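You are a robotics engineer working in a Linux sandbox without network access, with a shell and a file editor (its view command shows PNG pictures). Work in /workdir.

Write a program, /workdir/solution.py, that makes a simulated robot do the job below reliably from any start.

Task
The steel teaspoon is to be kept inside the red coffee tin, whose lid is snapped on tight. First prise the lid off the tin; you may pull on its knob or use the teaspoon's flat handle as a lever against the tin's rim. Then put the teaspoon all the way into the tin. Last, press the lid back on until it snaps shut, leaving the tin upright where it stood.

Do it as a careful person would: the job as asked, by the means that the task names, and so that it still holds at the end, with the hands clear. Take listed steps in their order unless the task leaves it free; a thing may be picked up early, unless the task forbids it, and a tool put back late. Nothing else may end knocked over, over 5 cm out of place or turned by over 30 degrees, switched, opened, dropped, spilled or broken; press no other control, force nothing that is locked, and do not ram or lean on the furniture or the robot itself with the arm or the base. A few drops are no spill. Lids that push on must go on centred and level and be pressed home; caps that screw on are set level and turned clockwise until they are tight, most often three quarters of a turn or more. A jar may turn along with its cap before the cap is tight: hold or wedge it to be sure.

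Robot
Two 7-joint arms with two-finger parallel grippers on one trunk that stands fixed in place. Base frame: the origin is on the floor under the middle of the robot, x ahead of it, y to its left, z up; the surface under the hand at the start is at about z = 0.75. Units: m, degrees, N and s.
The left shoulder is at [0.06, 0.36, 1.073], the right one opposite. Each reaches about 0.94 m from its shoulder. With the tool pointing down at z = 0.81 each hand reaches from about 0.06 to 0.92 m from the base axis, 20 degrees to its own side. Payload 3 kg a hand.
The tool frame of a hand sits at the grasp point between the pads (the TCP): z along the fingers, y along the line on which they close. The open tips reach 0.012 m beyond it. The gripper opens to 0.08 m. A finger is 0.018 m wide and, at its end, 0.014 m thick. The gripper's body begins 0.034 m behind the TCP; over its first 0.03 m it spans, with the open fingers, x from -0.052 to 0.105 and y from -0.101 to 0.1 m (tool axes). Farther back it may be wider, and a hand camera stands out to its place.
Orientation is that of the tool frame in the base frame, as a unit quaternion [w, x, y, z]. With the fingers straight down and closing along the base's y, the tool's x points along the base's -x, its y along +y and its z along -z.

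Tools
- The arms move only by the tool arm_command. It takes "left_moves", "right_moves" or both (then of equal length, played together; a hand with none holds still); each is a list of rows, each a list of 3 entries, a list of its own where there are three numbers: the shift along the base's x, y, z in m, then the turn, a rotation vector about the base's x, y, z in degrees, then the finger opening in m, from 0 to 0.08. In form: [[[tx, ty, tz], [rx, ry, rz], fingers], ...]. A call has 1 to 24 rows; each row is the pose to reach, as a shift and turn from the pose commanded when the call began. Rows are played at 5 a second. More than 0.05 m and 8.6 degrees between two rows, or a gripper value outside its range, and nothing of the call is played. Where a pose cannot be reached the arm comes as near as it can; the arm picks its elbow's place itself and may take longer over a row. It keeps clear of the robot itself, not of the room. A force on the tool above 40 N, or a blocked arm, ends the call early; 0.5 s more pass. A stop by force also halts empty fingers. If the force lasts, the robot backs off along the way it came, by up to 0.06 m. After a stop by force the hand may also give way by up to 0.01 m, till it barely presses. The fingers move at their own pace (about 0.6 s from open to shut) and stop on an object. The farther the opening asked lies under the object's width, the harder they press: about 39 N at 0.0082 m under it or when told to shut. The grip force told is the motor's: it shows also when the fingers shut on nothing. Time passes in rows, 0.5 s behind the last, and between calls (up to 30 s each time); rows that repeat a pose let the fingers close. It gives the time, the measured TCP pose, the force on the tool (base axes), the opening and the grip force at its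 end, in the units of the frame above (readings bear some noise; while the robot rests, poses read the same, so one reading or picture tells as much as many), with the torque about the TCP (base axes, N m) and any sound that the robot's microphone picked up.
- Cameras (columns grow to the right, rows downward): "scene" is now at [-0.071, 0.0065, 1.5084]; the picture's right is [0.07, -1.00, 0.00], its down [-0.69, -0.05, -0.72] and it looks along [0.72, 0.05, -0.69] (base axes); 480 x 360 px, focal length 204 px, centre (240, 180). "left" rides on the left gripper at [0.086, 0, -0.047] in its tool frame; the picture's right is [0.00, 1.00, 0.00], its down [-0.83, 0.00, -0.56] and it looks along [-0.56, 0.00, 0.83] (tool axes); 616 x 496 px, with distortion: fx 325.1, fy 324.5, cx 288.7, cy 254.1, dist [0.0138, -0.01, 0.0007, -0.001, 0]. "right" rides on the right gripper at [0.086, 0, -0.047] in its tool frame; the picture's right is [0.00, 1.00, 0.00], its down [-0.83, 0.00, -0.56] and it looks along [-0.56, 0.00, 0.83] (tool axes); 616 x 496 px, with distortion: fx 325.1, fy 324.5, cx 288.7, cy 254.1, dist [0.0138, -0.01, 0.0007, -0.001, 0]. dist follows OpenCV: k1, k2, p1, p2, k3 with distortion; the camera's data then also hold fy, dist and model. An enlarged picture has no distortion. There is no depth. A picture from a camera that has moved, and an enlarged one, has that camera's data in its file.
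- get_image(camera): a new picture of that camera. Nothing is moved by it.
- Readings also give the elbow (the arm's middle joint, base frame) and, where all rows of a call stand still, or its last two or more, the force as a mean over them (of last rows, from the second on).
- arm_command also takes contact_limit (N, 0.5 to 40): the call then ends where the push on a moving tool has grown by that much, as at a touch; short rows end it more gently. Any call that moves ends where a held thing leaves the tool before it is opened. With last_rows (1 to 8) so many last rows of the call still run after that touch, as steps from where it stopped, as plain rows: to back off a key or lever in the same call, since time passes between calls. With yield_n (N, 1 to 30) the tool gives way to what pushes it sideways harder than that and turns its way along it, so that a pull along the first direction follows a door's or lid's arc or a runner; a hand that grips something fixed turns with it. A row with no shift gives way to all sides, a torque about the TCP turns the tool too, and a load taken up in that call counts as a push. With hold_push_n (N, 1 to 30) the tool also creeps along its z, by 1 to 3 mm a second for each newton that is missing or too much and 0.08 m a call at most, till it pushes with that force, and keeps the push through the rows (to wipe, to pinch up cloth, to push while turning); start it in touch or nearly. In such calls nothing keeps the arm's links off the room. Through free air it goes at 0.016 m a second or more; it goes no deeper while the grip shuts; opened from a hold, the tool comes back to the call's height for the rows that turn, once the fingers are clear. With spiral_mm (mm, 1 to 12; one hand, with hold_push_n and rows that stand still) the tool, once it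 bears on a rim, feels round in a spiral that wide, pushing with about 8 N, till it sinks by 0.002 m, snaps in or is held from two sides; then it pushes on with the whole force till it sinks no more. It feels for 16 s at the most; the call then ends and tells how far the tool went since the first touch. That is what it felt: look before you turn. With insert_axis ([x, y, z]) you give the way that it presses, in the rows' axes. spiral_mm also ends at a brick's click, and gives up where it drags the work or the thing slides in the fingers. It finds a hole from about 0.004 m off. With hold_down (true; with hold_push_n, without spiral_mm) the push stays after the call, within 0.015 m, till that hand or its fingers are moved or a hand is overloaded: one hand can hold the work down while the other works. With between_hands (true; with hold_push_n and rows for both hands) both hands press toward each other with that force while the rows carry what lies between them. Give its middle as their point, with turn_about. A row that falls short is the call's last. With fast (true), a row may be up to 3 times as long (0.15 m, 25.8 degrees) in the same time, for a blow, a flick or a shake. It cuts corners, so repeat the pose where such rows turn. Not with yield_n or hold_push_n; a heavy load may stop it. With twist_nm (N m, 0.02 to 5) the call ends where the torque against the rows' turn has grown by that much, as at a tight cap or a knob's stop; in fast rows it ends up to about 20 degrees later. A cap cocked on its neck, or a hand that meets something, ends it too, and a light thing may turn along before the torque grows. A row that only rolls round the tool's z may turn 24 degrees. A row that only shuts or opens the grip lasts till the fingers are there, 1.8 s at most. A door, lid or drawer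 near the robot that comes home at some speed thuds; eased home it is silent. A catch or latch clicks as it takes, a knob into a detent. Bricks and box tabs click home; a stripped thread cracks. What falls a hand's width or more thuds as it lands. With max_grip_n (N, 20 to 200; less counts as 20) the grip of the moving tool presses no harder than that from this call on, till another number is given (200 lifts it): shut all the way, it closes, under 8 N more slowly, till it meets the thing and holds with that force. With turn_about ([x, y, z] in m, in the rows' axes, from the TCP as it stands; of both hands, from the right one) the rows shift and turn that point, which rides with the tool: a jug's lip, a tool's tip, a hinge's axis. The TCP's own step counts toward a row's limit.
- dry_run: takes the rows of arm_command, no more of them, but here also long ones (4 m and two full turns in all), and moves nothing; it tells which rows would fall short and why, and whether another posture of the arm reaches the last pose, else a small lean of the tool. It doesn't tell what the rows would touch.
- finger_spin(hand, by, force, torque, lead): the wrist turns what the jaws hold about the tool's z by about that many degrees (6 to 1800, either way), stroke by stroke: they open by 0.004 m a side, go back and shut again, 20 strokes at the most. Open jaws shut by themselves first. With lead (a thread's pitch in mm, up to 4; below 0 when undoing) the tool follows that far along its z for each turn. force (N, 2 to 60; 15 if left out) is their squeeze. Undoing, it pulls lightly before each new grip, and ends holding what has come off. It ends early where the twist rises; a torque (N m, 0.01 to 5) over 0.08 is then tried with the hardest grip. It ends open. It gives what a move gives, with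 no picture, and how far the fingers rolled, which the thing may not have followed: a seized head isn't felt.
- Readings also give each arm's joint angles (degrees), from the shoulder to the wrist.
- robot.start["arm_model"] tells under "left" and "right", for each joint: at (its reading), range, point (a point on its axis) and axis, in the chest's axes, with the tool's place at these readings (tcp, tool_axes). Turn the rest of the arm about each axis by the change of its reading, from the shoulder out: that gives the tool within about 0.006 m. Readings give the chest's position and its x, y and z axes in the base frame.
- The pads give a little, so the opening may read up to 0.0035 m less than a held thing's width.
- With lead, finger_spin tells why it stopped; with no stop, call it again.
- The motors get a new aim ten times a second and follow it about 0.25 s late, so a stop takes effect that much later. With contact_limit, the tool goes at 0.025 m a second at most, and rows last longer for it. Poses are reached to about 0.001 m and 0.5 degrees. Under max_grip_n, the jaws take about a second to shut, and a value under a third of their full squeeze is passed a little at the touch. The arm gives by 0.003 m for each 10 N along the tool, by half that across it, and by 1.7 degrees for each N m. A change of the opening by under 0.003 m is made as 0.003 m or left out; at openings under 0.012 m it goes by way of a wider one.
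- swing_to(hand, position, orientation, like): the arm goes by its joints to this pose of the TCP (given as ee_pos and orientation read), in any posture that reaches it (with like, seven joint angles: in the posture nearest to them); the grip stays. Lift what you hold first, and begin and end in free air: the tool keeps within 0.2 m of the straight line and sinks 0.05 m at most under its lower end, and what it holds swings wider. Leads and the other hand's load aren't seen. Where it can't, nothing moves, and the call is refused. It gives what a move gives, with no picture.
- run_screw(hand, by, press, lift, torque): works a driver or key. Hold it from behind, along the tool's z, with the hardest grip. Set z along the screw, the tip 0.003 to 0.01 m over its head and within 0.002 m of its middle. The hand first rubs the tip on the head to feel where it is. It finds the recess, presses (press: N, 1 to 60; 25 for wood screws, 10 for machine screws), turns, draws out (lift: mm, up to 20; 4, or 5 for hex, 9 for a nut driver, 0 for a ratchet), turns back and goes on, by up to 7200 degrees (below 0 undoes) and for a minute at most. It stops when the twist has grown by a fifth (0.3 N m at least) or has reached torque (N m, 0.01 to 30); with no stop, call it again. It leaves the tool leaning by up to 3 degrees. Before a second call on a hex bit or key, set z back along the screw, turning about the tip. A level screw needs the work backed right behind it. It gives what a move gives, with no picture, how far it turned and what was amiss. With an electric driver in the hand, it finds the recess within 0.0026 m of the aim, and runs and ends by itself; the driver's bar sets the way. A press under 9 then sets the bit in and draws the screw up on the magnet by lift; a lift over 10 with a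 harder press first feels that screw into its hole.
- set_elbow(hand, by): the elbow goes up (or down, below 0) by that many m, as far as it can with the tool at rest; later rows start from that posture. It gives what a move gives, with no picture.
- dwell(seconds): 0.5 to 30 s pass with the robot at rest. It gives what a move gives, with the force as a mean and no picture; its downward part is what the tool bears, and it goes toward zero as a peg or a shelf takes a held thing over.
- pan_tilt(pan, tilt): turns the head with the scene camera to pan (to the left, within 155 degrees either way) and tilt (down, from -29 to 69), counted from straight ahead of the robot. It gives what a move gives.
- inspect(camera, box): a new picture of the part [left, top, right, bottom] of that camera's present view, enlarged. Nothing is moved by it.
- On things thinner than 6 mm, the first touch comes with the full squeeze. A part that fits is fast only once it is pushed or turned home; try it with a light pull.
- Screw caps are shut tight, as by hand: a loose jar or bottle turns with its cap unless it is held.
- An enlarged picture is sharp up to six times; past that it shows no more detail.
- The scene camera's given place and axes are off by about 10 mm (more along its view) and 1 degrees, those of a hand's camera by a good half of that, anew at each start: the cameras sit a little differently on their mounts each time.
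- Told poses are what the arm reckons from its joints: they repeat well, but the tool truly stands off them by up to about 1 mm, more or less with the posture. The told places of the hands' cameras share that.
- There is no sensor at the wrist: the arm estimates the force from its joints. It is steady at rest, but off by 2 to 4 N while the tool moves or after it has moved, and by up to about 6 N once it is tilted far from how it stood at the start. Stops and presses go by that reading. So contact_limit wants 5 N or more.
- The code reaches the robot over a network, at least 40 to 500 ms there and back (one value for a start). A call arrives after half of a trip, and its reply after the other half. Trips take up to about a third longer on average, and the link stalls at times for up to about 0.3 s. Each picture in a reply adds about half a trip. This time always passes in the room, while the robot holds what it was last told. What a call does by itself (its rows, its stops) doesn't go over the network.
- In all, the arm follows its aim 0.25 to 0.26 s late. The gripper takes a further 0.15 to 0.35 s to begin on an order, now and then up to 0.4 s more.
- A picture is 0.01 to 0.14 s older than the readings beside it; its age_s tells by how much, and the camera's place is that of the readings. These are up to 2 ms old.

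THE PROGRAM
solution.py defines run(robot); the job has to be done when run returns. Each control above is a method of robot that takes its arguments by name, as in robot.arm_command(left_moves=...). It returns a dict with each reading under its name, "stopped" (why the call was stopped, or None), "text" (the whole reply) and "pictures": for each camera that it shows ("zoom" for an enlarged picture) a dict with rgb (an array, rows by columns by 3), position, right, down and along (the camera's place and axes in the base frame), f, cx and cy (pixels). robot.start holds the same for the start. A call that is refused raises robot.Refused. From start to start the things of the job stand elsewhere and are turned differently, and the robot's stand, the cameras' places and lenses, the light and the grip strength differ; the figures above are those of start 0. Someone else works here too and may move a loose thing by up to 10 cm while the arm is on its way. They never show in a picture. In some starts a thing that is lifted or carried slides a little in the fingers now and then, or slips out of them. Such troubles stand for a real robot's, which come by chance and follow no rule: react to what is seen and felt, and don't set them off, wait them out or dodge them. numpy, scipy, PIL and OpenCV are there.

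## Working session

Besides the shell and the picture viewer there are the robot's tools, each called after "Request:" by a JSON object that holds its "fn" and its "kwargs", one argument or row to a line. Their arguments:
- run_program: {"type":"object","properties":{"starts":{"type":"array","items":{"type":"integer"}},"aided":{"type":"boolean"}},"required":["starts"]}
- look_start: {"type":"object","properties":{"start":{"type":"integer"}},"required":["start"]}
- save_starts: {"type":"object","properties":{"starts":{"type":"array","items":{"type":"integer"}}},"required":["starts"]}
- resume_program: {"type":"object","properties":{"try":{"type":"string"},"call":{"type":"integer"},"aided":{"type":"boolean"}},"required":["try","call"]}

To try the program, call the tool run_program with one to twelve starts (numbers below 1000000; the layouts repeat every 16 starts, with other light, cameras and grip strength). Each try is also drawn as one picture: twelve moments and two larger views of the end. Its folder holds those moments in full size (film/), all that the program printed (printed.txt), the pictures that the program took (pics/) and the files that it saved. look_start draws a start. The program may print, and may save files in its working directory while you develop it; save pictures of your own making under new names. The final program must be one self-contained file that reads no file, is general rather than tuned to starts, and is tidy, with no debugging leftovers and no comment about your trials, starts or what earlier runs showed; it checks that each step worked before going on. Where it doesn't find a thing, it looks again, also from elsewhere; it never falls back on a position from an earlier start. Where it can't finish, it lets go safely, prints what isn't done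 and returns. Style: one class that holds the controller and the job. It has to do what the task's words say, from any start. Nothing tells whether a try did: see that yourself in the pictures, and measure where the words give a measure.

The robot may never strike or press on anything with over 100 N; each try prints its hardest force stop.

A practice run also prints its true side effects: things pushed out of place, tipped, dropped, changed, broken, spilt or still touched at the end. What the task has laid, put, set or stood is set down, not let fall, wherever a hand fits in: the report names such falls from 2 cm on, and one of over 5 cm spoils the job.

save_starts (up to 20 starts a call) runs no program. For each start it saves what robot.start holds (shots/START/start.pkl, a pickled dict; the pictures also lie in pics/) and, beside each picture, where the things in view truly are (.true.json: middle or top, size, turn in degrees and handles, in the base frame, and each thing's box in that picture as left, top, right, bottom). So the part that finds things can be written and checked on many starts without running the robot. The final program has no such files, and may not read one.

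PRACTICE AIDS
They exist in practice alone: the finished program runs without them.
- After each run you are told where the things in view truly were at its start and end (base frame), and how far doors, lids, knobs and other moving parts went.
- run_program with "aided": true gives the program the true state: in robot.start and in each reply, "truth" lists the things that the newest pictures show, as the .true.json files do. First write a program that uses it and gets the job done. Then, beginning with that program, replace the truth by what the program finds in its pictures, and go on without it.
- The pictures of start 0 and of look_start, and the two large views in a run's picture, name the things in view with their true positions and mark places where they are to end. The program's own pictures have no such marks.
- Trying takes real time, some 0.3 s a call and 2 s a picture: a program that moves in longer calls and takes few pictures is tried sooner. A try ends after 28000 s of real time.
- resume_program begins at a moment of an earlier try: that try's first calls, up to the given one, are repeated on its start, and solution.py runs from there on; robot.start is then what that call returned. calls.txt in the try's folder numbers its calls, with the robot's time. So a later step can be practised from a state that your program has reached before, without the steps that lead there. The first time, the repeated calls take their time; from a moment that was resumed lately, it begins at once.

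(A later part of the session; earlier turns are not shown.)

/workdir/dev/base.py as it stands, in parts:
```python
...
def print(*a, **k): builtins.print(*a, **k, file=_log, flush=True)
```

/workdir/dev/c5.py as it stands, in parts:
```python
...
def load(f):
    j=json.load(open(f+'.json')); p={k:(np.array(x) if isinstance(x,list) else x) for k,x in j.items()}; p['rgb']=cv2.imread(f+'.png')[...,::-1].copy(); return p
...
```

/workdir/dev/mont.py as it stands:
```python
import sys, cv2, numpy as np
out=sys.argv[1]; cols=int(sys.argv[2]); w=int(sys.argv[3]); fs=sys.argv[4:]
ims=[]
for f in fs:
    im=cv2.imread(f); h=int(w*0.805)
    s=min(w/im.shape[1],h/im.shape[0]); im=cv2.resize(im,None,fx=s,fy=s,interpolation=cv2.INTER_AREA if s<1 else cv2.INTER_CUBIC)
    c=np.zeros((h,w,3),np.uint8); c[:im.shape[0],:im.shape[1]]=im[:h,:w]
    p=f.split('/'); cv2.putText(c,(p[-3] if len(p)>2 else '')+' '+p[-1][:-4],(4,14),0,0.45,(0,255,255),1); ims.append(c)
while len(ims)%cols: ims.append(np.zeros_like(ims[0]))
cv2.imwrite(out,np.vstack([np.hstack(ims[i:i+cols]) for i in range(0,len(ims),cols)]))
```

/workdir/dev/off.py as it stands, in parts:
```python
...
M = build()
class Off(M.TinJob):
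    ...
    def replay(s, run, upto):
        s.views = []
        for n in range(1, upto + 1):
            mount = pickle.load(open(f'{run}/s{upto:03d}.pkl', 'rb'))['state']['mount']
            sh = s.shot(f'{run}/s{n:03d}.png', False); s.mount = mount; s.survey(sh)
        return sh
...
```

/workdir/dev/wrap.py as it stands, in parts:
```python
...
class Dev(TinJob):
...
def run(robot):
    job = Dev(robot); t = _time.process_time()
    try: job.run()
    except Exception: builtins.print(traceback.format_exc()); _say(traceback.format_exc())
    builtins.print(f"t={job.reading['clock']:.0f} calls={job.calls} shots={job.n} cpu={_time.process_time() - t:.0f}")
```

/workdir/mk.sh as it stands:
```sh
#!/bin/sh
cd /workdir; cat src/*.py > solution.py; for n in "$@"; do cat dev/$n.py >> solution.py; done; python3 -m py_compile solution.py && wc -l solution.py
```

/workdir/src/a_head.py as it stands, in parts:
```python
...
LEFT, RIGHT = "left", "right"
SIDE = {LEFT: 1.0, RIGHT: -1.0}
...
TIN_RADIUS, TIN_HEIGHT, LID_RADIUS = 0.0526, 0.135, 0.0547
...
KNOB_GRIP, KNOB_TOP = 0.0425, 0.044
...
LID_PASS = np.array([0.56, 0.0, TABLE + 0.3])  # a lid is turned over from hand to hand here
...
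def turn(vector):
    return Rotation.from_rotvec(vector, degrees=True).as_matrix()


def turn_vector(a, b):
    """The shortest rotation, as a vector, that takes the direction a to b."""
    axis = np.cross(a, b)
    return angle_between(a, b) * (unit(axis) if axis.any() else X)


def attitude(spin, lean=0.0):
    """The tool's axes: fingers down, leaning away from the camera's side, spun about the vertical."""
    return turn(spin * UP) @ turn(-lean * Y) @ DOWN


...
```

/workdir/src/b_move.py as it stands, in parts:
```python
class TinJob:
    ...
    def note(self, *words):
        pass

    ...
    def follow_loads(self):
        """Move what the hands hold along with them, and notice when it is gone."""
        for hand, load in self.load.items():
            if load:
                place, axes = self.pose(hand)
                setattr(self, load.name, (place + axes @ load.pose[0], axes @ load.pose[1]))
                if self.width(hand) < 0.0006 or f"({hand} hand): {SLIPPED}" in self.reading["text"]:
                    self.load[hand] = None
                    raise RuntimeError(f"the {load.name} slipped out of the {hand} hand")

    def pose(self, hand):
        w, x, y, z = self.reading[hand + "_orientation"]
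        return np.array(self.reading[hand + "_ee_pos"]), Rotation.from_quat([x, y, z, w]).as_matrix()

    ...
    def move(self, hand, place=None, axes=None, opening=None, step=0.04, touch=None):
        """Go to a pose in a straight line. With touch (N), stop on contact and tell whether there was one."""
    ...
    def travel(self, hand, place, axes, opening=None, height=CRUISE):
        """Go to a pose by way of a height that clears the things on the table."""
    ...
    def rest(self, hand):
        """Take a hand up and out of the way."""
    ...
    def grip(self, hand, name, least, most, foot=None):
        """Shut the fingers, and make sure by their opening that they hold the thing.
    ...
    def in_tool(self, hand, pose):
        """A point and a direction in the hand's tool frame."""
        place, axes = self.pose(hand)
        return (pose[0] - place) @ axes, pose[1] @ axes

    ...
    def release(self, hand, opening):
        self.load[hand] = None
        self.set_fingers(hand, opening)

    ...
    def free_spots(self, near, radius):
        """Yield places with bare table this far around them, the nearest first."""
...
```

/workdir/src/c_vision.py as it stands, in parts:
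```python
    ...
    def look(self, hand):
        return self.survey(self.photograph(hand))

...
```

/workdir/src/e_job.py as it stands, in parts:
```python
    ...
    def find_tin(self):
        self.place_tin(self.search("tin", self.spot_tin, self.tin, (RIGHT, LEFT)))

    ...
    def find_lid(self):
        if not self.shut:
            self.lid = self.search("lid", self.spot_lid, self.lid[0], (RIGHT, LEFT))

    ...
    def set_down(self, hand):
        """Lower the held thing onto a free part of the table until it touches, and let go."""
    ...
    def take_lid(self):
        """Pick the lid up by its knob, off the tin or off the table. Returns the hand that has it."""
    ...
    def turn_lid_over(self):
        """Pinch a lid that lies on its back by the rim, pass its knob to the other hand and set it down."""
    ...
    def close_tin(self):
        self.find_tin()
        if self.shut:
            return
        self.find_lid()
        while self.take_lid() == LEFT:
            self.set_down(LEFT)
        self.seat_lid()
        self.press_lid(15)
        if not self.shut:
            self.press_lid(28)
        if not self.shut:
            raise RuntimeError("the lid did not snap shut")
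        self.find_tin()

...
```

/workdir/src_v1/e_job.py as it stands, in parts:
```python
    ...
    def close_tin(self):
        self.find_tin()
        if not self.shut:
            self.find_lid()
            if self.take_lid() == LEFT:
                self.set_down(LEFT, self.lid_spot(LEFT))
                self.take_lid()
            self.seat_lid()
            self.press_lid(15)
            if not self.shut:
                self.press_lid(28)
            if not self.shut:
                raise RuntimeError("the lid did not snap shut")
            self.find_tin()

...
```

```bash
cd /workdir && python3 - <<'EOF'
def sub(f, a, b):
    t = open(f).read(); assert t.count(a) == 1, (f, a, t.count(a)); open(f, 'w').write(t.replace(a, b))
sub('src/b_move.py', '''in self.reading["text"]:''', '''in str(self.reading["stopped"]):''')
sub('src/e_job.py', '''        while self.take_lid() == LEFT:
            self.set_down(LEFT)
''', '''        if self.take_lid() == LEFT:
            raise RuntimeError("the lid has to be laid nearer to the right hand")
''')
EOF
cat > dev/invert.py <<'EOF'
def _stage_invert(s):
    s.find_tin(); s.take_lid()
    facing = {h: attitude(-90 * sd, 78) for h, sd in SIDE.items()}
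    s.travel(RIGHT, LID_PASS - facing[RIGHT] @ s.load[RIGHT].pose[0], facing[RIGHT])
    o, a = s.lid
    axes = turn(turn_vector(facing[LEFT][:, 2], a)) @ facing[LEFT]
    place = o + 0.001 * a + (LID_RADIUS - 0.001) * axes[:, 1] * np.sign(-axes[0, 1])
    s.travel(LEFT, place - 0.05 * a, axes, 0.024); s.look(LEFT); s.move(LEFT, place, axes, step=0.01)
    s.grip(LEFT, 'lid', 0.0006, 0.01)
    s.load[LEFT].footing = s.in_tool(LEFT, (o + KNOB_TOP * a, -a))
    s.release(RIGHT, 0.05); s.move(RIGHT, s.pose(RIGHT)[0] - 0.06 * facing[RIGHT][:, 2]); s.rest(RIGHT)
    s.set_down(LEFT); s.rest(LEFT)
    s.note('STAGED')
_open = Dev.open_tin
def _open2(s):
    if not getattr(s, 'staged', 0):
        s.staged = 1; _stage_invert(s); s.find_lid(); s.turn_lid_over()
        raise SystemExit
    return _open(s)
Dev.open_tin = _open2
import os; print(os.getcwd(), os.environ.get('START'))
EOF
sed -i 's/    except Exception: builtins/    except SystemExit: pass\n    except Exception: builtins/' dev/wrap.py
./mk.sh wrap invert
```

```text
1148 solution.py
```

Request:
{"fn": "run_program", "kwargs": {
  "starts": [16,23],
  "aided": true
}}

```text
start 16: the program ran to its end; ended at 372 s after 216 calls; force stops 0; side effects: none; picture: runs/013_start16/film.png
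truly, at the start (base frame, m): red coffee tin middle [0.844, -0.033, 0.817], turned -160.0 degrees; teaspoon middle [0.803, 0.192, 0.757], turned 145.0 degrees
truly, at the end (base frame, m): red coffee tin middle [0.844, -0.033, 0.817], turned -160.0 degrees; teaspoon middle [0.837, -0.041, 0.815], turned 41.0 degrees
/workdir/runs/013_start16 None
Mishap: no hand gets at the lid.
Mishap: the spoon slipped out of the left hand.
Mishap: the spoon is not where it was.
Mishap: the spoon is not where it was.
Mishap: the spoon is not where it was.
Mishap: the lid is not where it was.
Mishap: the right hand did not get the lid.
Mishap: the lid is not where it was.
Mishap: the right hand did not get the lid.
Mishap: the lid is not where it was.
Mishap: the right hand did not get the lid.
Mishap: the lid is not where it was.
Mishap: the right hand did not get the lid.
Not done: pressing the lid shut.
t=372 calls=216 shots=60 cpu=20

start 23: the program ran to its end; ended at 246 s after 149 calls; force stops 1, the hardest at 54 N; side effects: none; picture: runs/013_start23/film.png
truly, at the start (base frame, m): red coffee tin middle [0.674, -0.112, 0.817], turned -147.0 degrees; teaspoon middle [0.652, 0.106, 0.757], turned 109.0 degrees; coffee tin lid middle [0.674, -0.112, 0.893], turned -147.0 degrees
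truly, at the end (base frame, m): red coffee tin middle [0.674, -0.112, 0.817], turned -147.0 degrees; teaspoon middle [0.676, 0.152, 0.757], turned 105.0 degrees; coffee tin lid middle [0.597, -0.272, 0.773], turned 48.0 degrees
/workdir/runs/013_start23 None
Mishap: there is no room for the lid.
While withdrawing: there is no room for the lid.
While withdrawing: there is no room for the lid.
While withdrawing: there is no room for the lid.
Mishap: there is no room for the lid.
While withdrawing: there is no room for the lid.
While withdrawing: there is no room for the lid.
While withdrawing: there is no room for the lid.
While withdrawing: there is no room for the lid.
While withdrawing: there is no room for the lid.
While withdrawing: there is no room for the lid.
Mishap: the lid slipped out of the right hand.
While withdrawing: there is no room for the lid.
While withdrawing: there is no room for the lid.
While withdrawing: there is no room for the lid.
Mishap: the right arm was stopped.
Mishap: the spoon is not where it was.
Mishap: the spoon is not where it was.
Mishap: the spoon is not where it was.
Mishap: the spoon is not where it was.
Mishap: the spoon is not where it was.
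Mishap: the spoon is not where it was.
Mishap: the spoon is not where it was.
Mishap: the spoon is not where it was.
Not done: putting the spoon in, pressing the lid shut.
t=246 calls=149 shots=44 cpu=14
```

```bash
cd /workdir && sed -n 5,125p runs/013_start16/log.txt | sed 's/tin\[0.844, -0.033, 0.817\]\/-160\/0//' | cut -c1-210
```

```text
     . shot 4 right #4 [ 0.4802 -0.3597  1.1236]  oon[0.803, 0.192, 0.757]/145/0
     . spoon 0.9584 [0.8077 0.194  0.75  ] 147.5
search t=4 #4 tin
     . shot 5 right #6 [ 0.692  -0.1116  1.09  ]  oon[0.803, 0.192, 0.757]/145/0 lid[0.844, -0.033, 0.893]/-160/0
     . tin [ 0.8412 -0.0341  0.75  ] 0.8987
take_lid t=7 #6
   approach t=7 #6 lid
        . shot 6 right #8 [ 0.8412 -0.035   0.9881]  oon[0.803, 0.192, 0.757]/145/0 lid[0.844, -0.033, 0.893]/-160/0
        . shot 7 right #11 [ 0.8431 -0.0349  0.9133]  oon[0.803, 0.192, 0.757]/145/0 lid[0.844, -0.033, 0.893]/-160/0
   grip t=13 #11 right lid 0.014 0.026
        . #12 heard: pop
     . width 0.02
     . shot 8 right #14 [ 0.8435 -0.0353  0.949 ]  oon[0.803, 0.192, 0.757]/145/0 lid[0.844, -0.034, 0.928]/-160/0
     . held lid [ 0.8442 -0.035   0.9052] [0.0099 0.0019 0.9999] 0.8982
  . shot 9 left #19 [0.5058 0.0432 1.0258]  oon[0.803, 0.192, 0.757]/145/0 lid[0.56, -0.019, 1.062]/-96/60
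grip t=33 #20 left lid 0.0006 0.01
  . width 0.002
set_down t=44 #25 left
     . #28 stopped in row 10 (left hand): the force on the tool changed by as much as was asked; the commanded pose now lies on the row's line, as far along as t
  . STAGED
search t=60 #32 lid
     . shot 10 right #34 [ 0.5277 -0.0891  1.0904]  oon[0.803, 0.192, 0.757]/145/0 lid[0.58, -0.059, 0.772]/93/180
     . lid (array([ 0.811 , -0.0673,  0.885 ]), array([0., 0., 1.])) 0.881
turn_lid_over t=63 #34
   approach t=63 #34 lid
        . !!! no hand gets at the lid ('left', array([0.4796, 0.3594, 1.1237]), 0.04) ('right', array([ 0.5277, -0.0891,  1.0904]), 0.06)
withdraw t=63 #34
open_tin t=65 #35
   search t=65 #35 tin
        . shot 11 right #37 [ 0.6881 -0.0992  1.0906]  oon[0.803, 0.192, 0.757]/145/0 lid[0.58, -0.059, 0.772]/93/180
   search t=68 #37 lid
        . shot 12 right #39 [ 0.6936 -0.1124  1.0899]  oon[0.803, 0.192, 0.757]/145/0 lid[0.58, -0.059, 0.772]/93/180
        . lid (array([ 0.5808, -0.0579,  0.7917]), array([-0.2127, -0.1221, -0.9695])) 0.9488
stow_spoon t=69 #39
   take_spoon t=69 #39
      search t=69 #39 spoon
           . shot 13 left #42 [0.7231 0.2142 1.0901]  oon[0.803, 0.192, 0.757]/145/0 lid[0.58, -0.059, 0.772]/93/180
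           . spoon 0.961 [0.8074 0.1931 0.75  ] 147.5
      approach t=75 #42 spoon
           . shot 14 left #45 [0.8076 0.193  0.8374]  oon[0.803, 0.192, 0.757]/145/0 lid[0.58, -0.059, 0.772]/93/180
           . spoon 0.9914 [0.8049 0.1921 0.75  ] 146.0
           . shot 15 left #48 [0.8052 0.1922 0.7632]  oon[0.803, 0.192, 0.757]/145/0 lid[0.58, -0.059, 0.772]/93/180
           . spoon 0.9637 [0.8069 0.1896 0.75  ] 145.5
      grip t=85 #48 left spoon 0.0006 0.012
        . width 0.0053
   pass_spoon t=89 #50
        . pass [0.58 0.1  0.85]
        . #51 stopped in row 3 (left hand): the held thing left the tool; the commanded pose is now the measured one
        . !!! the spoon slipped out of the left hand ('left', array([0.8055, 0.1927, 0.8912]), 0.0) ('right', array([ 0.4804, -0.3602,  1.123 ]), 0.04)
withdraw t=90 #51
stow_spoon t=94 #53
   take_spoon t=94 #53
      search t=94 #53 spoon
           . shot 16 left #55 [0.7242 0.2103 1.09  ]  oon[0.845, 0.166, 0.757]/147/0 lid[0.58, -0.059, 0.772]/93/180
           . spoon 0.956 [0.8487 0.1675 0.75  ] 150.0
      approach t=96 #55 spoon
           . shot 17 left #58 [0.8472 0.168  0.8406]  oon[0.845, 0.166, 0.757]/147/0 lid[0.58, -0.059, 0.772]/93/180
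           . spoon 0.9651 [0.847  0.1644 0.75  ] 150.5
           . #60 stopped in row 6 (left hand): the force on the tool changed by as much as was asked; the commanded pose now lies on the row's line, as far along as th
           . shot 18 left #61 [0.8455 0.164  0.7658]  oon[0.845, 0.166, 0.757]/147/0 lid[0.58, -0.059, 0.772]/93/180
           . spoon 0.7384 [0.8544 0.1579 0.75  ] 150.0
           . still 0.4628
           . !!! the spoon is not where it was ('left', array([0.8463, 0.1644, 0.8394]), 0.03) ('right', array([ 0.4803, -0.3602,  1.1231]), 0.04)
withdraw t=107 #62
stow_spoon t=111 #64
   take_spoon t=111 #64
      search t=111 #64 spoon
           . shot 19 left #66 [0.7205 0.1968 1.0918]  oon[0.845, 0.166, 0.757]/147/0 lid[0.58, -0.059, 0.772]/93/180
           . spoon 0.9598 [0.8492 0.1674 0.75  ] 149.5
      approach t=114 #66 spoon
           . shot 20 left #69 [0.8479 0.1681 0.8415]  oon[0.845, 0.166, 0.757]/147/0 lid[0.58, -0.059, 0.772]/93/180
           . spoon 0.9724 [0.846  0.1669 0.75  ] 148.5
           . shot 21 left #72 [0.8448 0.1672 0.7657]  oon[0.845, 0.166, 0.757]/147/0 lid[0.58, -0.059, 0.772]/93/180
           . spoon 0.7164 [0.8492 0.1615 0.75  ] 149.0
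           . still 0.5508
           . !!! the spoon is not where it was ('left', array([0.8441, 0.1677, 0.8381]), 0.03) ('right', array([ 0.4803, -0.3603,  1.1231]), 0.04)
withdraw t=125 #73
stow_spoon t=130 #75
   take_spoon t=130 #75
      search t=130 #75 spoon
           . shot 22 left #77 [0.7208 0.1983 1.0914]  oon[0.845, 0.166, 0.757]/147/0 lid[0.58, -0.059, 0.772]/93/180
           . spoon 0.9528 [0.849  0.1669 0.75  ] 149.5
      approach t=132 #77 spoon
           . shot 23 left #80 [0.8479 0.1664 0.841 ]  oon[0.845, 0.166, 0.757]/147/0 lid[0.58, -0.059, 0.772]/93/180
           . spoon 0.969 [0.8465 0.1667 0.75  ] 148.0
           . shot 24 left #83 [0.8448 0.1667 0.7659]  oon[0.845, 0.166, 0.757]/147/0 lid[0.58, -0.059, 0.772]/93/180
           . spoon 0.69 [0.8477 0.162  0.75  ] 150.5
           . still 0.5374
           . !!! the spoon is not where it was ('left', array([0.8455, 0.1667, 0.8381]), 0.03) ('right', array([ 0.4805, -0.3605,  1.1232]), 0.04)
withdraw t=142 #84
stow_spoon t=147 #86
   take_spoon t=147 #86
      search t=147 #86 spoon
           . shot 25 left #88 [0.7215 0.1973 1.0905]  oon[0.845, 0.166, 0.757]/147/0 lid[0.58, -0.059, 0.772]/93/180
           . spoon 0.9655 [0.849  0.1674 0.75  ] 149.5
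      approach t=149 #88 spoon
           . shot 26 left #91 [0.8484 0.1673 0.8404]  oon[0.845, 0.166, 0.757]/147/0 lid[0.58, -0.059, 0.772]/93/180
           . spoon 0.9865 [0.846  0.1664 0.75  ] 148.0
           . #93 stopped in row 6 (left hand): the force on the tool changed by as much as was asked; the commanded pose now lies on the row's line, as far along as th
           . shot 27 left #94 [0.8453 0.167  0.7662]  oon[0.845, 0.166, 0.757]/147/0 lid[0.58, -0.059, 0.772]/93/180
           . spoon 0.7899 [0.8534 0.1579 0.75  ] 150.0
           . again [0.0005 0.0003 0.0013] [[ 0.0074 -0.0086  0.    ]
 [ 0.0065 -0.01    0.    ]]
           . shot 28 left #99 [0.8516 0.1585 0.8401]  oon[0.845, 0.166, 0.757]/147/0 lid[0.58, -0.059, 0.772]/93/180
           . spoon 0.9539 [0.842  0.1689 0.75  ] 147.0
           . shot 29 left #103 [0.8408 0.1696 0.8396]  oon[0.845, 0.166, 0.757]/147/0 lid[0.58, -0.059, 0.772]/93/180
           . spoon 0.965 [0.8482 0.164  0.75  ] 150.5
           . #105 stopped in row 6 (left hand): the force on the tool changed by as much as was asked; the commanded pose now lies on the row's line, as far along as th
           . shot 30 left #106 [0.848  0.164  0.7642]  oon[0.845, 0.166, 0.757]/147/0 lid[0.58, -0.059, 0.772]/93/180
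           . spoon 0.756 [0.847  0.1647 0.75  ] 148.0
      grip t=174 #106 left spoon 0.0006 0.012
        . width 0.0055
   pass_spoon t=178 #108
        . pass [0.58 0.1  0.85]
      grip t=191 #114 right spoon 0.0006 0.012
        . width 0.0025
   lower_spoon t=202 #119
        . shot 31 right #122 [ 0.8009 -0.0491  1.0411]  oon[0.816, -0.037, 0.986]/24/89 lid[0.58, -0.059, 0.772]/93/180
        . #125 stopped in row 12 (right hand): the force on the tool changed by as much as was asked; the commanded pose now lies on the row's line, as far along as 
        . let go [0.0005 0.     0.0046]
     . shot 32 right #131 [ 0.7979 -0.0532  0.9847]  oon[0.837, -0.041, 0.815]/41/78 lid[0.58, -0.059, 0.772]/93/180
```

```bash
cd /workdir && sed -n 18,100p runs/013_start23/log.txt | sed 's/tin\[0.674, -0.112, 0.817\]\/-147\/0//' | cut -c1-210
```

```text
     . width 0.02
     . shot 9 right #16 [ 0.6731 -0.1134  0.9491]  oon[0.652, 0.106, 0.757]/109/0 lid[0.674, -0.113, 0.928]/-147/1
     . held lid [ 0.6738 -0.1119  0.9043] [ 0.0223 -0.0022  0.9997] 0.9663
  . shot 10 left #21 [0.5065 0.0475 1.04  ]  oon[0.652, 0.106, 0.757]/109/0 lid[0.562, -0.023, 1.055]/-47/78
grip t=34 #22 left lid 0.0006 0.01
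  . width 0.0016
set_down t=45 #27 left
     . !!! there is no room for the lid ('left', array([ 0.5065, -0.0013,  1.0501]), 0.0016) ('right', array([ 0.4806, -0.3593,  1.1228]), 0.0398)
withdraw t=45 #27
   set_down t=45 #27 left
        . !!! there is no room for the lid ('left', array([ 0.5065, -0.0013,  1.0501]), 0.0016) ('right', array([ 0.4806, -0.3593,  1.1228]), 0.0398)
   set_down t=45 #27 left
        . !!! there is no room for the lid ('left', array([ 0.5065, -0.0013,  1.0501]), 0.0016) ('right', array([ 0.4806, -0.3593,  1.1228]), 0.0398)
   set_down t=45 #27 left
        . !!! there is no room for the lid ('left', array([ 0.5065, -0.0013,  1.0501]), 0.0016) ('right', array([ 0.4806, -0.3593,  1.1228]), 0.0398)
open_tin t=45 #27
   search t=45 #27 tin
        . shot 11 right #29 [ 0.6174 -0.1352  1.0909]  oon[0.652, 0.106, 0.757]/109/0 lid[0.561, -0.023, 1.054]/-48/78
   search t=48 #29 lid
        . shot 12 right #31 [ 0.51   -0.0363  1.0891]  oon[0.652, 0.106, 0.757]/109/0 lid[0.56, -0.024, 1.055]/-51/76
        . lid (array([ 0.5626, -0.0007,  1.0469]), array([-0.0206, -0.9712,  0.2375])) 0.9619
   take_lid t=49 #31
      approach t=49 #31 lid
           . shot 13 right #33 [ 0.5454 -0.0857  1.1151]  oon[0.652, 0.106, 0.757]/109/0 lid[0.56, -0.024, 1.055]/-51/76
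           . held lid [ 0.5615 -0.0016  1.0486] [-0.0004 -0.973   0.2307] 0.9316
           . shot 14 right #36 [ 0.5635 -0.0433  1.0562]  oon[0.652, 0.106, 0.757]/109/0 lid[0.56, -0.024, 1.055]/-51/76
           . held lid [ 0.5607 -0.0018  1.0503] [ 0.0058 -0.9786  0.2058] 0.816
      grip t=58 #36 right lid 0.014 0.026
        . width 0.02
        . shot 15 right #39 [ 0.5598 -0.0424  1.087 ]  oon[0.652, 0.106, 0.757]/109/0 lid[0.561, -0.024, 1.079]/-67/51
        . held lid [0.5633 0.0005 1.0718] [ 0.1165 -0.9701  0.2131] 0.4
   set_down t=62 #39 right
        . !!! there is no room for the lid ('left', array([ 0.509 , -0.0029,  1.0597]), 0.0028) ('right', array([ 0.5598, -0.0424,  1.087 ]), 0.0193)
withdraw t=62 #39
   set_down t=62 #39 left
        . !!! there is no room for the lid ('left', array([ 0.509 , -0.0029,  1.0597]), 0.0028) ('right', array([ 0.5598, -0.0424,  1.087 ]), 0.0193)
   set_down t=62 #39 left
        . !!! there is no room for the lid ('left', array([ 0.509 , -0.0029,  1.0597]), 0.0028) ('right', array([ 0.5598, -0.0424,  1.087 ]), 0.0193)
   set_down t=62 #39 left
        . !!! there is no room for the lid ('left', array([ 0.509 , -0.0029,  1.0597]), 0.0028) ('right', array([ 0.5598, -0.0424,  1.087 ]), 0.0193)
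   set_down t=62 #39 right
        . !!! there is no room for the lid ('left', array([ 0.509 , -0.0029,  1.0597]), 0.0028) ('right', array([ 0.5598, -0.0424,  1.087 ]), 0.0193)
   set_down t=62 #39 right
        . !!! there is no room for the lid ('left', array([ 0.509 , -0.0029,  1.0597]), 0.0028) ('right', array([ 0.5598, -0.0424,  1.087 ]), 0.0193)
   set_down t=62 #39 right
        . !!! there is no room for the lid ('left', array([ 0.509 , -0.0029,  1.0597]), 0.0028) ('right', array([ 0.5598, -0.0424,  1.087 ]), 0.0193)
open_tin t=62 #39
   search t=62 #39 tin
        . #40 stopped in row 7 (right hand): the held thing left the tool; the commanded pose is now the measured one
        . !!! the lid slipped out of the right hand ('left', array([ 0.506 , -0.0013,  1.0502]), 0.0018) ('right', array([ 0.5835, -0.076 ,  1.0913]), 0.0)
withdraw t=66 #40
   set_down t=68 #41 left
        . !!! there is no room for the lid ('left', array([ 0.5061, -0.0013,  1.0502]), 0.0018) ('right', array([ 0.4795, -0.3595,  1.1234]), 0.04)
   set_down t=68 #41 left
        . !!! there is no room for the lid ('left', array([ 0.5061, -0.0013,  1.0502]), 0.0018) ('right', array([ 0.4795, -0.3595,  1.1234]), 0.04)
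   set_down t=68 #41 left
        . !!! there is no room for the lid ('left', array([ 0.5061, -0.0013,  1.0502]), 0.0018) ('right', array([ 0.4795, -0.3595,  1.1234]), 0.04)
open_tin t=68 #41
   search t=68 #41 tin
        . shot 16 right #43 [ 0.618  -0.1369  1.0891]  oon[0.652, 0.106, 0.757]/109/0 lid[0.561, -0.019, 1.063]/-71/48
   search t=70 #43 lid
        . shot 17 right #45 [ 0.5119 -0.0339  1.0904]  oon[0.652, 0.106, 0.757]/109/0 lid[0.56, -0.019, 1.063]/-71/48
        . lid (array([ 0.5562, -0.0035,  1.0568]), array([ 0.1789, -0.9231,  0.3405])) 0.6349
        . shot 18 right #47 [ 0.6925 -0.1118  1.0911]  oon[0.652, 0.106, 0.757]/109/0 lid[0.561, -0.019, 1.062]/-71/50
        . lid (array([0.5519, 0.1648, 0.7925]), array([-0.5264,  0.3899,  0.7555])) 0.7249
   take_lid t=75 #47
      approach t=75 #47 lid
           . #48 stopped in row 8 (left hand): the force on the tool passed its limit at 54 N (the readings are from after the stop); the commanded pose is now the mea
           . !!! the right arm was stopped ('left', array([ 0.4902, -0.0013,  1.0414]), 0.0028) ('right', array([0.6335, 0.0007, 1.0524]), 0.049)
withdraw t=78 #48
   set_down t=82 #49 left
        . #52 stopped in row 7 (left hand): the force on the tool changed by as much as was asked; the commanded pose now lies on the row's line, as far along as th
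open_tin t=100 #56
   search t=100 #56 tin
        . shot 19 right #58 [ 0.6169 -0.1358  1.0904]  oon[0.652, 0.106, 0.757]/109/0 lid[0.597, -0.272, 0.773]/48/149
   search t=102 #58 lid
        . shot 20 right #60 [ 0.5377 -0.2807  1.0897]  oon[0.652, 0.106, 0.757]/109/0 lid[0.597, -0.272, 0.773]/48/149
        . lid (array([ 0.6063, -0.2628,  0.7817]), array([-0.2979, -0.4492, -0.8423])) 0.9258
stow_spoon t=104 #60
   take_spoon t=104 #60
      search t=104 #60 spoon
           . shot 21 left #63 [0.5995 0.1251 1.0906]  oon[0.652, 0.106, 0.757]/109/0 lid[0.597, -0.272, 0.773]/48/149
           . spoon 0.833 [0.6536 0.1039 0.75  ] 110.5
```

```bash
cd /workdir && sed -n 126,175p runs/013_start16/log.txt | sed 's/tin\[0.844, -0.033, 0.817\]\/-160\/0//; s/oon\[[^ ]* [^ ]* [^ ]*//' | cut -c1-210; sed -n 100,115p runs/013_start23/log.txt | cut -c1-200; R=runs/013_start16; python3 dev/mont.py my/m.png 3 500 $R/s010.png $R/s012.png $R/s020.png $R/s021.png $R/s035.png $R/s036.png runs/013_start23/s013.png runs/013_start23/s014.png runs/013_start23/s023.png
```

```text
     . in tin 0.1212
close_tin t=229 #131
   search t=229 #131 tin
        . shot 33 right #134 [ 0.6883 -0.0987  1.0897]   lid[0.58, -0.059, 0.772]/93/180
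   search t=236 #134 lid
        . shot 34 right #136 [ 0.5288 -0.0894  1.0892]   lid[0.58, -0.059, 0.772]/93/180
        . lid (array([ 0.8091, -0.066 ,  0.885 ]), array([0., 0., 1.])) 0.8738
   take_lid t=238 #136
      approach t=238 #136 lid
           . shot 35 right #138 [ 0.809  -0.0646  1.0028]   lid[0.58, -0.059, 0.772]/93/180
           . lid (array([ 0.813 , -0.0322,  0.8854]), array([-0.0529,  0.0302,  0.9981])) 0.4898
           . !!! the lid is not where it was ('left', array([0.4799, 0.3601, 1.123 ]), 0.0395) ('right', array([ 0.809 , -0.0646,  1.0028]), 0.0503)
withdraw t=242 #138
close_tin t=245 #139
   search t=245 #139 tin
        . shot 36 right #141 [ 0.688  -0.097   1.0911]   lid[0.58, -0.059, 0.772]/93/180
   search t=248 #141 lid
        . shot 37 right #143 [ 0.6926 -0.1129  1.0893]   lid[0.58, -0.059, 0.772]/93/180
        . lid (array([ 0.5791, -0.0637,  0.7872]), array([-0.0879,  0.4008, -0.9119])) 0.951
   take_lid t=249 #143
      turn_lid_over t=249 #143
         approach t=249 #143 lid
              . shot 38 right #146 [ 0.5592 -0.0496  0.8755]   lid[0.58, -0.059, 0.772]/93/180
              . lid (array([ 0.5817, -0.0606,  0.7924]), array([-0.029 , -0.0016, -0.9996])) 0.9585
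              . shot 39 right #149 [ 0.5553 -0.0182  0.8127]   lid[0.58, -0.059, 0.772]/93/180
              . lid (array([ 0.5821, -0.06  ,  0.7917]), array([-0.0479, -0.0027, -0.9988])) 0.7421
         grip t=257 #149 right lid 0.0006 0.01
              . !!! the right hand did not get the lid ('left', array([0.48  , 0.3599, 1.123 ]), 0.0395) ('right', array([ 0.5554, -0.0183,  0.8129]), 0.024)
           . width 0.024
withdraw t=262 #151
close_tin t=267 #153
   search t=267 #153 tin
        . shot 40 right #155 [ 0.6873 -0.1002  1.0906]   lid[0.58, -0.059, 0.772]/93/180
   search t=270 #155 lid
        . shot 41 right #157 [ 0.5316 -0.0885  1.0898]   lid[0.58, -0.059, 0.772]/93/180
        . lid (array([ 0.8167, -0.0659,  0.885 ]), array([0., 0., 1.])) 0.8534
   take_lid t=273 #157
      approach t=273 #157 lid
           . shot 42 right #159 [ 0.8159 -0.0657  1.0012]   lid[0.58, -0.059, 0.772]/93/180
           . lid (array([ 0.8066, -0.0462,  0.8954]), array([-0.1448,  0.1379,  0.9798])) 0.4693
           . !!! the lid is not where it was ('left', array([0.4802, 0.3598, 1.123 ]), 0.0395) ('right', array([ 0.8159, -0.0657,  1.0012]), 0.05)
withdraw t=276 #159
close_tin t=280 #160
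   search t=280 #160 tin
        . shot 43 right #162 [ 0.6868 -0.099   1.0904]   lid[0.58, -0.059, 0.772]/93/180
   search t=283 #162 lid
        . shot 44 right #164 [ 0.6937 -0.113   1.0892]   lid[0.58, -0.059, 0.772]/93/180
        . lid (array([ 0.5809, -0.0638,  0.7877]), array([-0.2518,  0.369 , -0.8947])) 0.9534
   take_lid t=285 #164
      turn_lid_over t=285 #164
           . spoon 0.833 [0.6536 0.1039 0.75  ] 110.5
      approach t=108 #63 spoon
           . shot 22 left #66 [0.6535 0.1033 0.8396] tin[0.674, -0.112, 0.817]/-147/0 oon[0.652, 0.106, 0.757]/109/0 lid[0.597, -0.272, 0.773]/48/149
           . spoon 0.7397 [0.6535 0.1088 0.75  ] 108.5
           . still 0.6265
           . shot 23 left #69 [0.6537 0.1047 0.7633] tin[0.674, -0.112, 0.817]/-147/0 oon[0.676, 0.152, 0.757]/105/0 lid[0.597, -0.272, 0.773]/48/149
           . spoon 0.2381 [0.6702 0.18   0.75  ] -81.0
           . still 0.0914
           . !!! the spoon is not where it was ('left', array([0.6533, 0.1034, 0.8378]), 0.0294) ('right', array([ 0.48  , -0.3597,  1.1229]), 0.04)
withdraw t=118 #70
stow_spoon t=122 #72
   take_spoon t=122 #72
      search t=122 #72 spoon
           . shot 24 left #74 [0.5978 0.1297 1.0911] tin[0.674, -0.112, 0.817]/-147/0 oon[0.676, 0.152, 0.757]/105/0 lid[0.597, -0.272, 0.773]/48/149
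           . spoon 0.9572 [0.677  0.1518 0.75  ] 106.5
      approach t=125 #74 spoon
```

View /workdir/my/m.png

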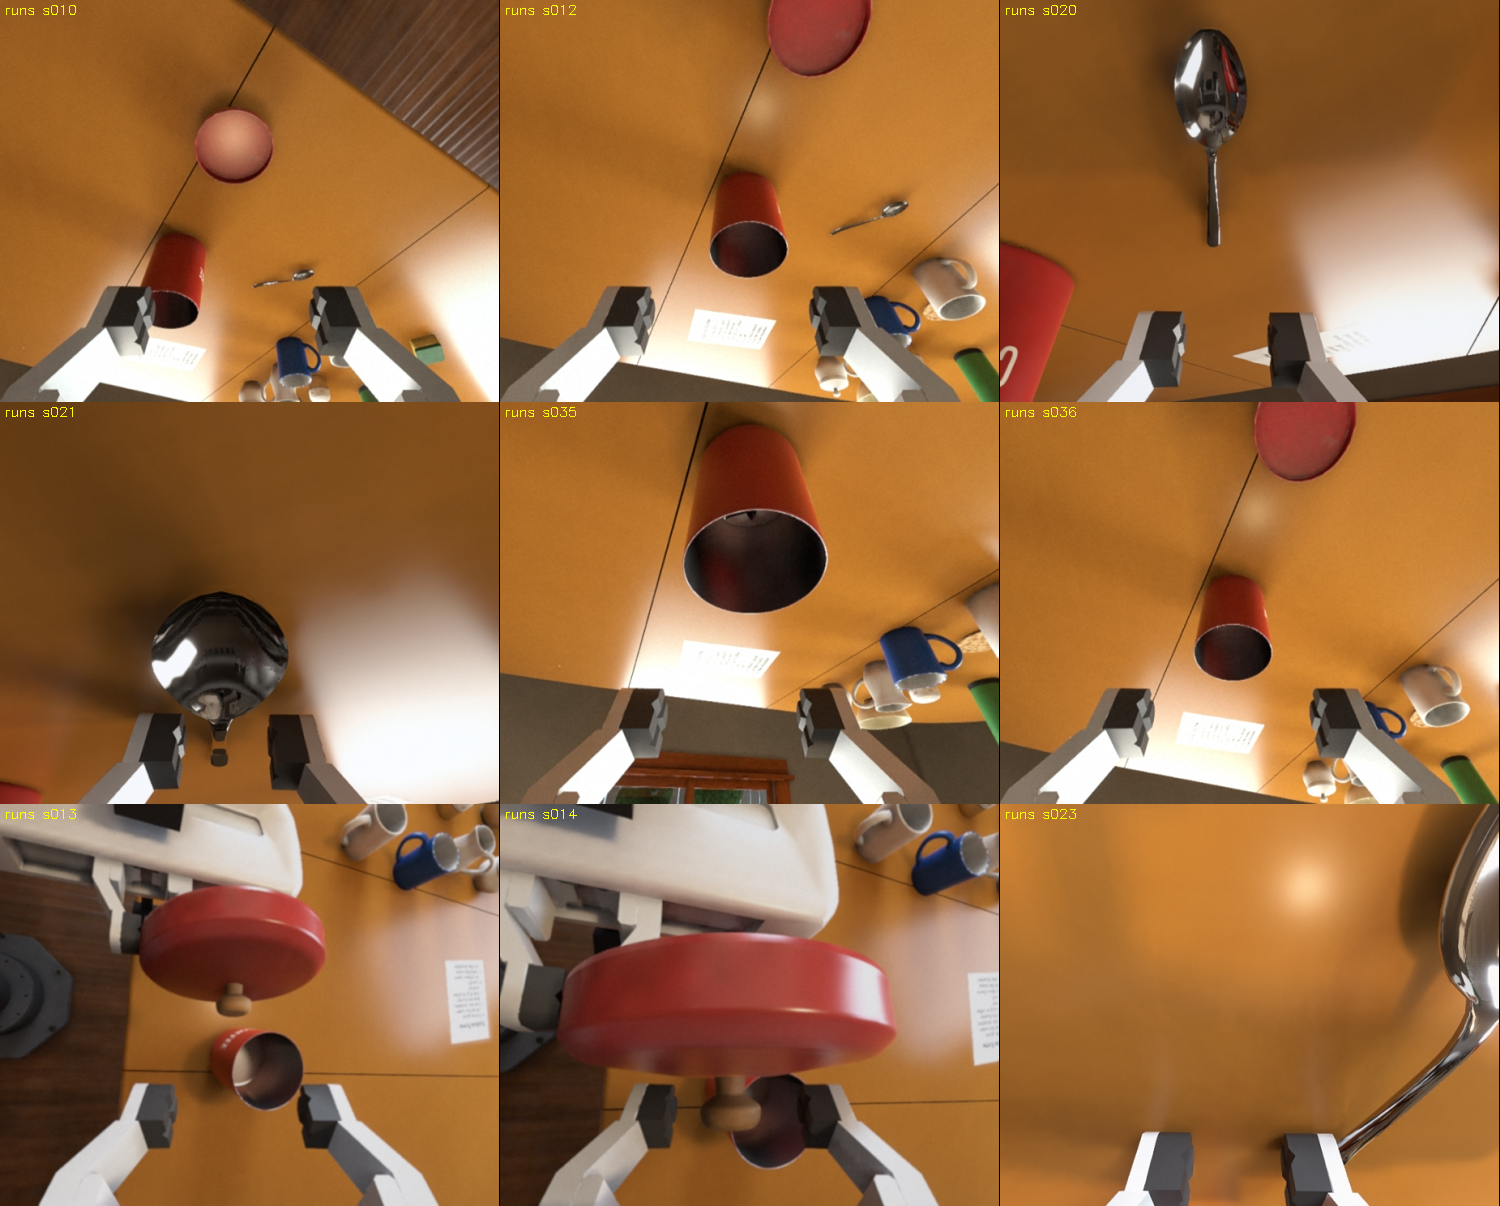

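```bash
cd /workdir && sed -n 115,135p runs/013_start23/log.txt | sed 's/tin\[0.674, -0.112, 0.817\]\/-147\/0//' | cut -c1-200; R=runs/013_start23; python3 dev/mont.py my/m.png 3 500 $R/s022.png $R/s025.png $R/s026.png $R/s010.png $R/s020.png runs/013_start16/s039.png
cd dev; cat > t8.py <<'EOF'
from off import *
from types import SimpleNamespace as NS
J = Off()
sh = J.replay('/workdir/runs/013_start23', 10)
J.load['left'] = NS(name='lid')
sp = list(J.free_spots(M.SPOON_SPOT - 0.15 * M.Y, 0.11)); print(len(sp), np.array(sp[:70:6]))
EOF
python3 t8.py
```

```text
      approach t=125 #74 spoon
           . shot 25 left #77 [0.6772 0.1517 0.8387]  oon[0.676, 0.152, 0.757]/105/0 lid[0.597, -0.272, 0.773]/48/149
           . spoon 0.8455 [0.6776 0.1523 0.75  ] 105.5
           . shot 26 left #80 [0.6781 0.1524 0.7635]  oon[0.676, 0.152, 0.757]/105/0 lid[0.597, -0.272, 0.773]/48/149
           . spoon 0.6419 [0.6765 0.1558 0.75  ] 106.5
           . still 0.5828
           . !!! the spoon is not where it was ('left', array([0.6765, 0.1525, 0.8371]), 0.0294) ('right', array([ 0.4802, -0.3596,  1.1231]), 0.04)
withdraw t=136 #81
stow_spoon t=140 #83
   take_spoon t=140 #83
      search t=140 #83 spoon
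           . shot 27 left #85 [0.621  0.1727 1.0907]  oon[0.676, 0.152, 0.757]/105/0 lid[0.597, -0.272, 0.773]/48/149
           . spoon 0.8709 [0.6771 0.1519 0.75  ] 106.0
      approach t=143 #85 spoon
           . shot 28 left #88 [0.6765 0.151  0.8384]  oon[0.676, 0.152, 0.757]/105/0 lid[0.597, -0.272, 0.773]/48/149
           . spoon 0.8447 [0.6775 0.1528 0.75  ] 105.5
           . shot 29 left #91 [0.6779 0.1523 0.7629]  oon[0.676, 0.152, 0.757]/105/0 lid[0.597, -0.272, 0.773]/48/149
           . spoon 0.6048 [0.6767 0.1562 0.75  ] 106.5
           . still 0.5828
           . !!! the spoon is not where it was ('left', array([0.6776, 0.1533, 0.8389]), 0.0294) ('right', array([ 0.4801, -0.3596,  1.1231]), 0.04)
withdraw t=154 #92
228 [[ 0.6  -0.28  0.75]
 [ 0.62 -0.3   0.75]
 [ 0.66 -0.3   0.75]
 [ 0.62 -0.32  0.75]
 [ 0.86 -0.06  0.75]
 [ 0.86  0.    0.75]
 [ 0.6  -0.34  0.75]
 [ 0.86 -0.14  0.75]
 [ 0.88 -0.06  0.75]
 [ 0.72 -0.32  0.75]
 [ 0.68 -0.34  0.75]
 [ 0.84 -0.22  0.75]]
```

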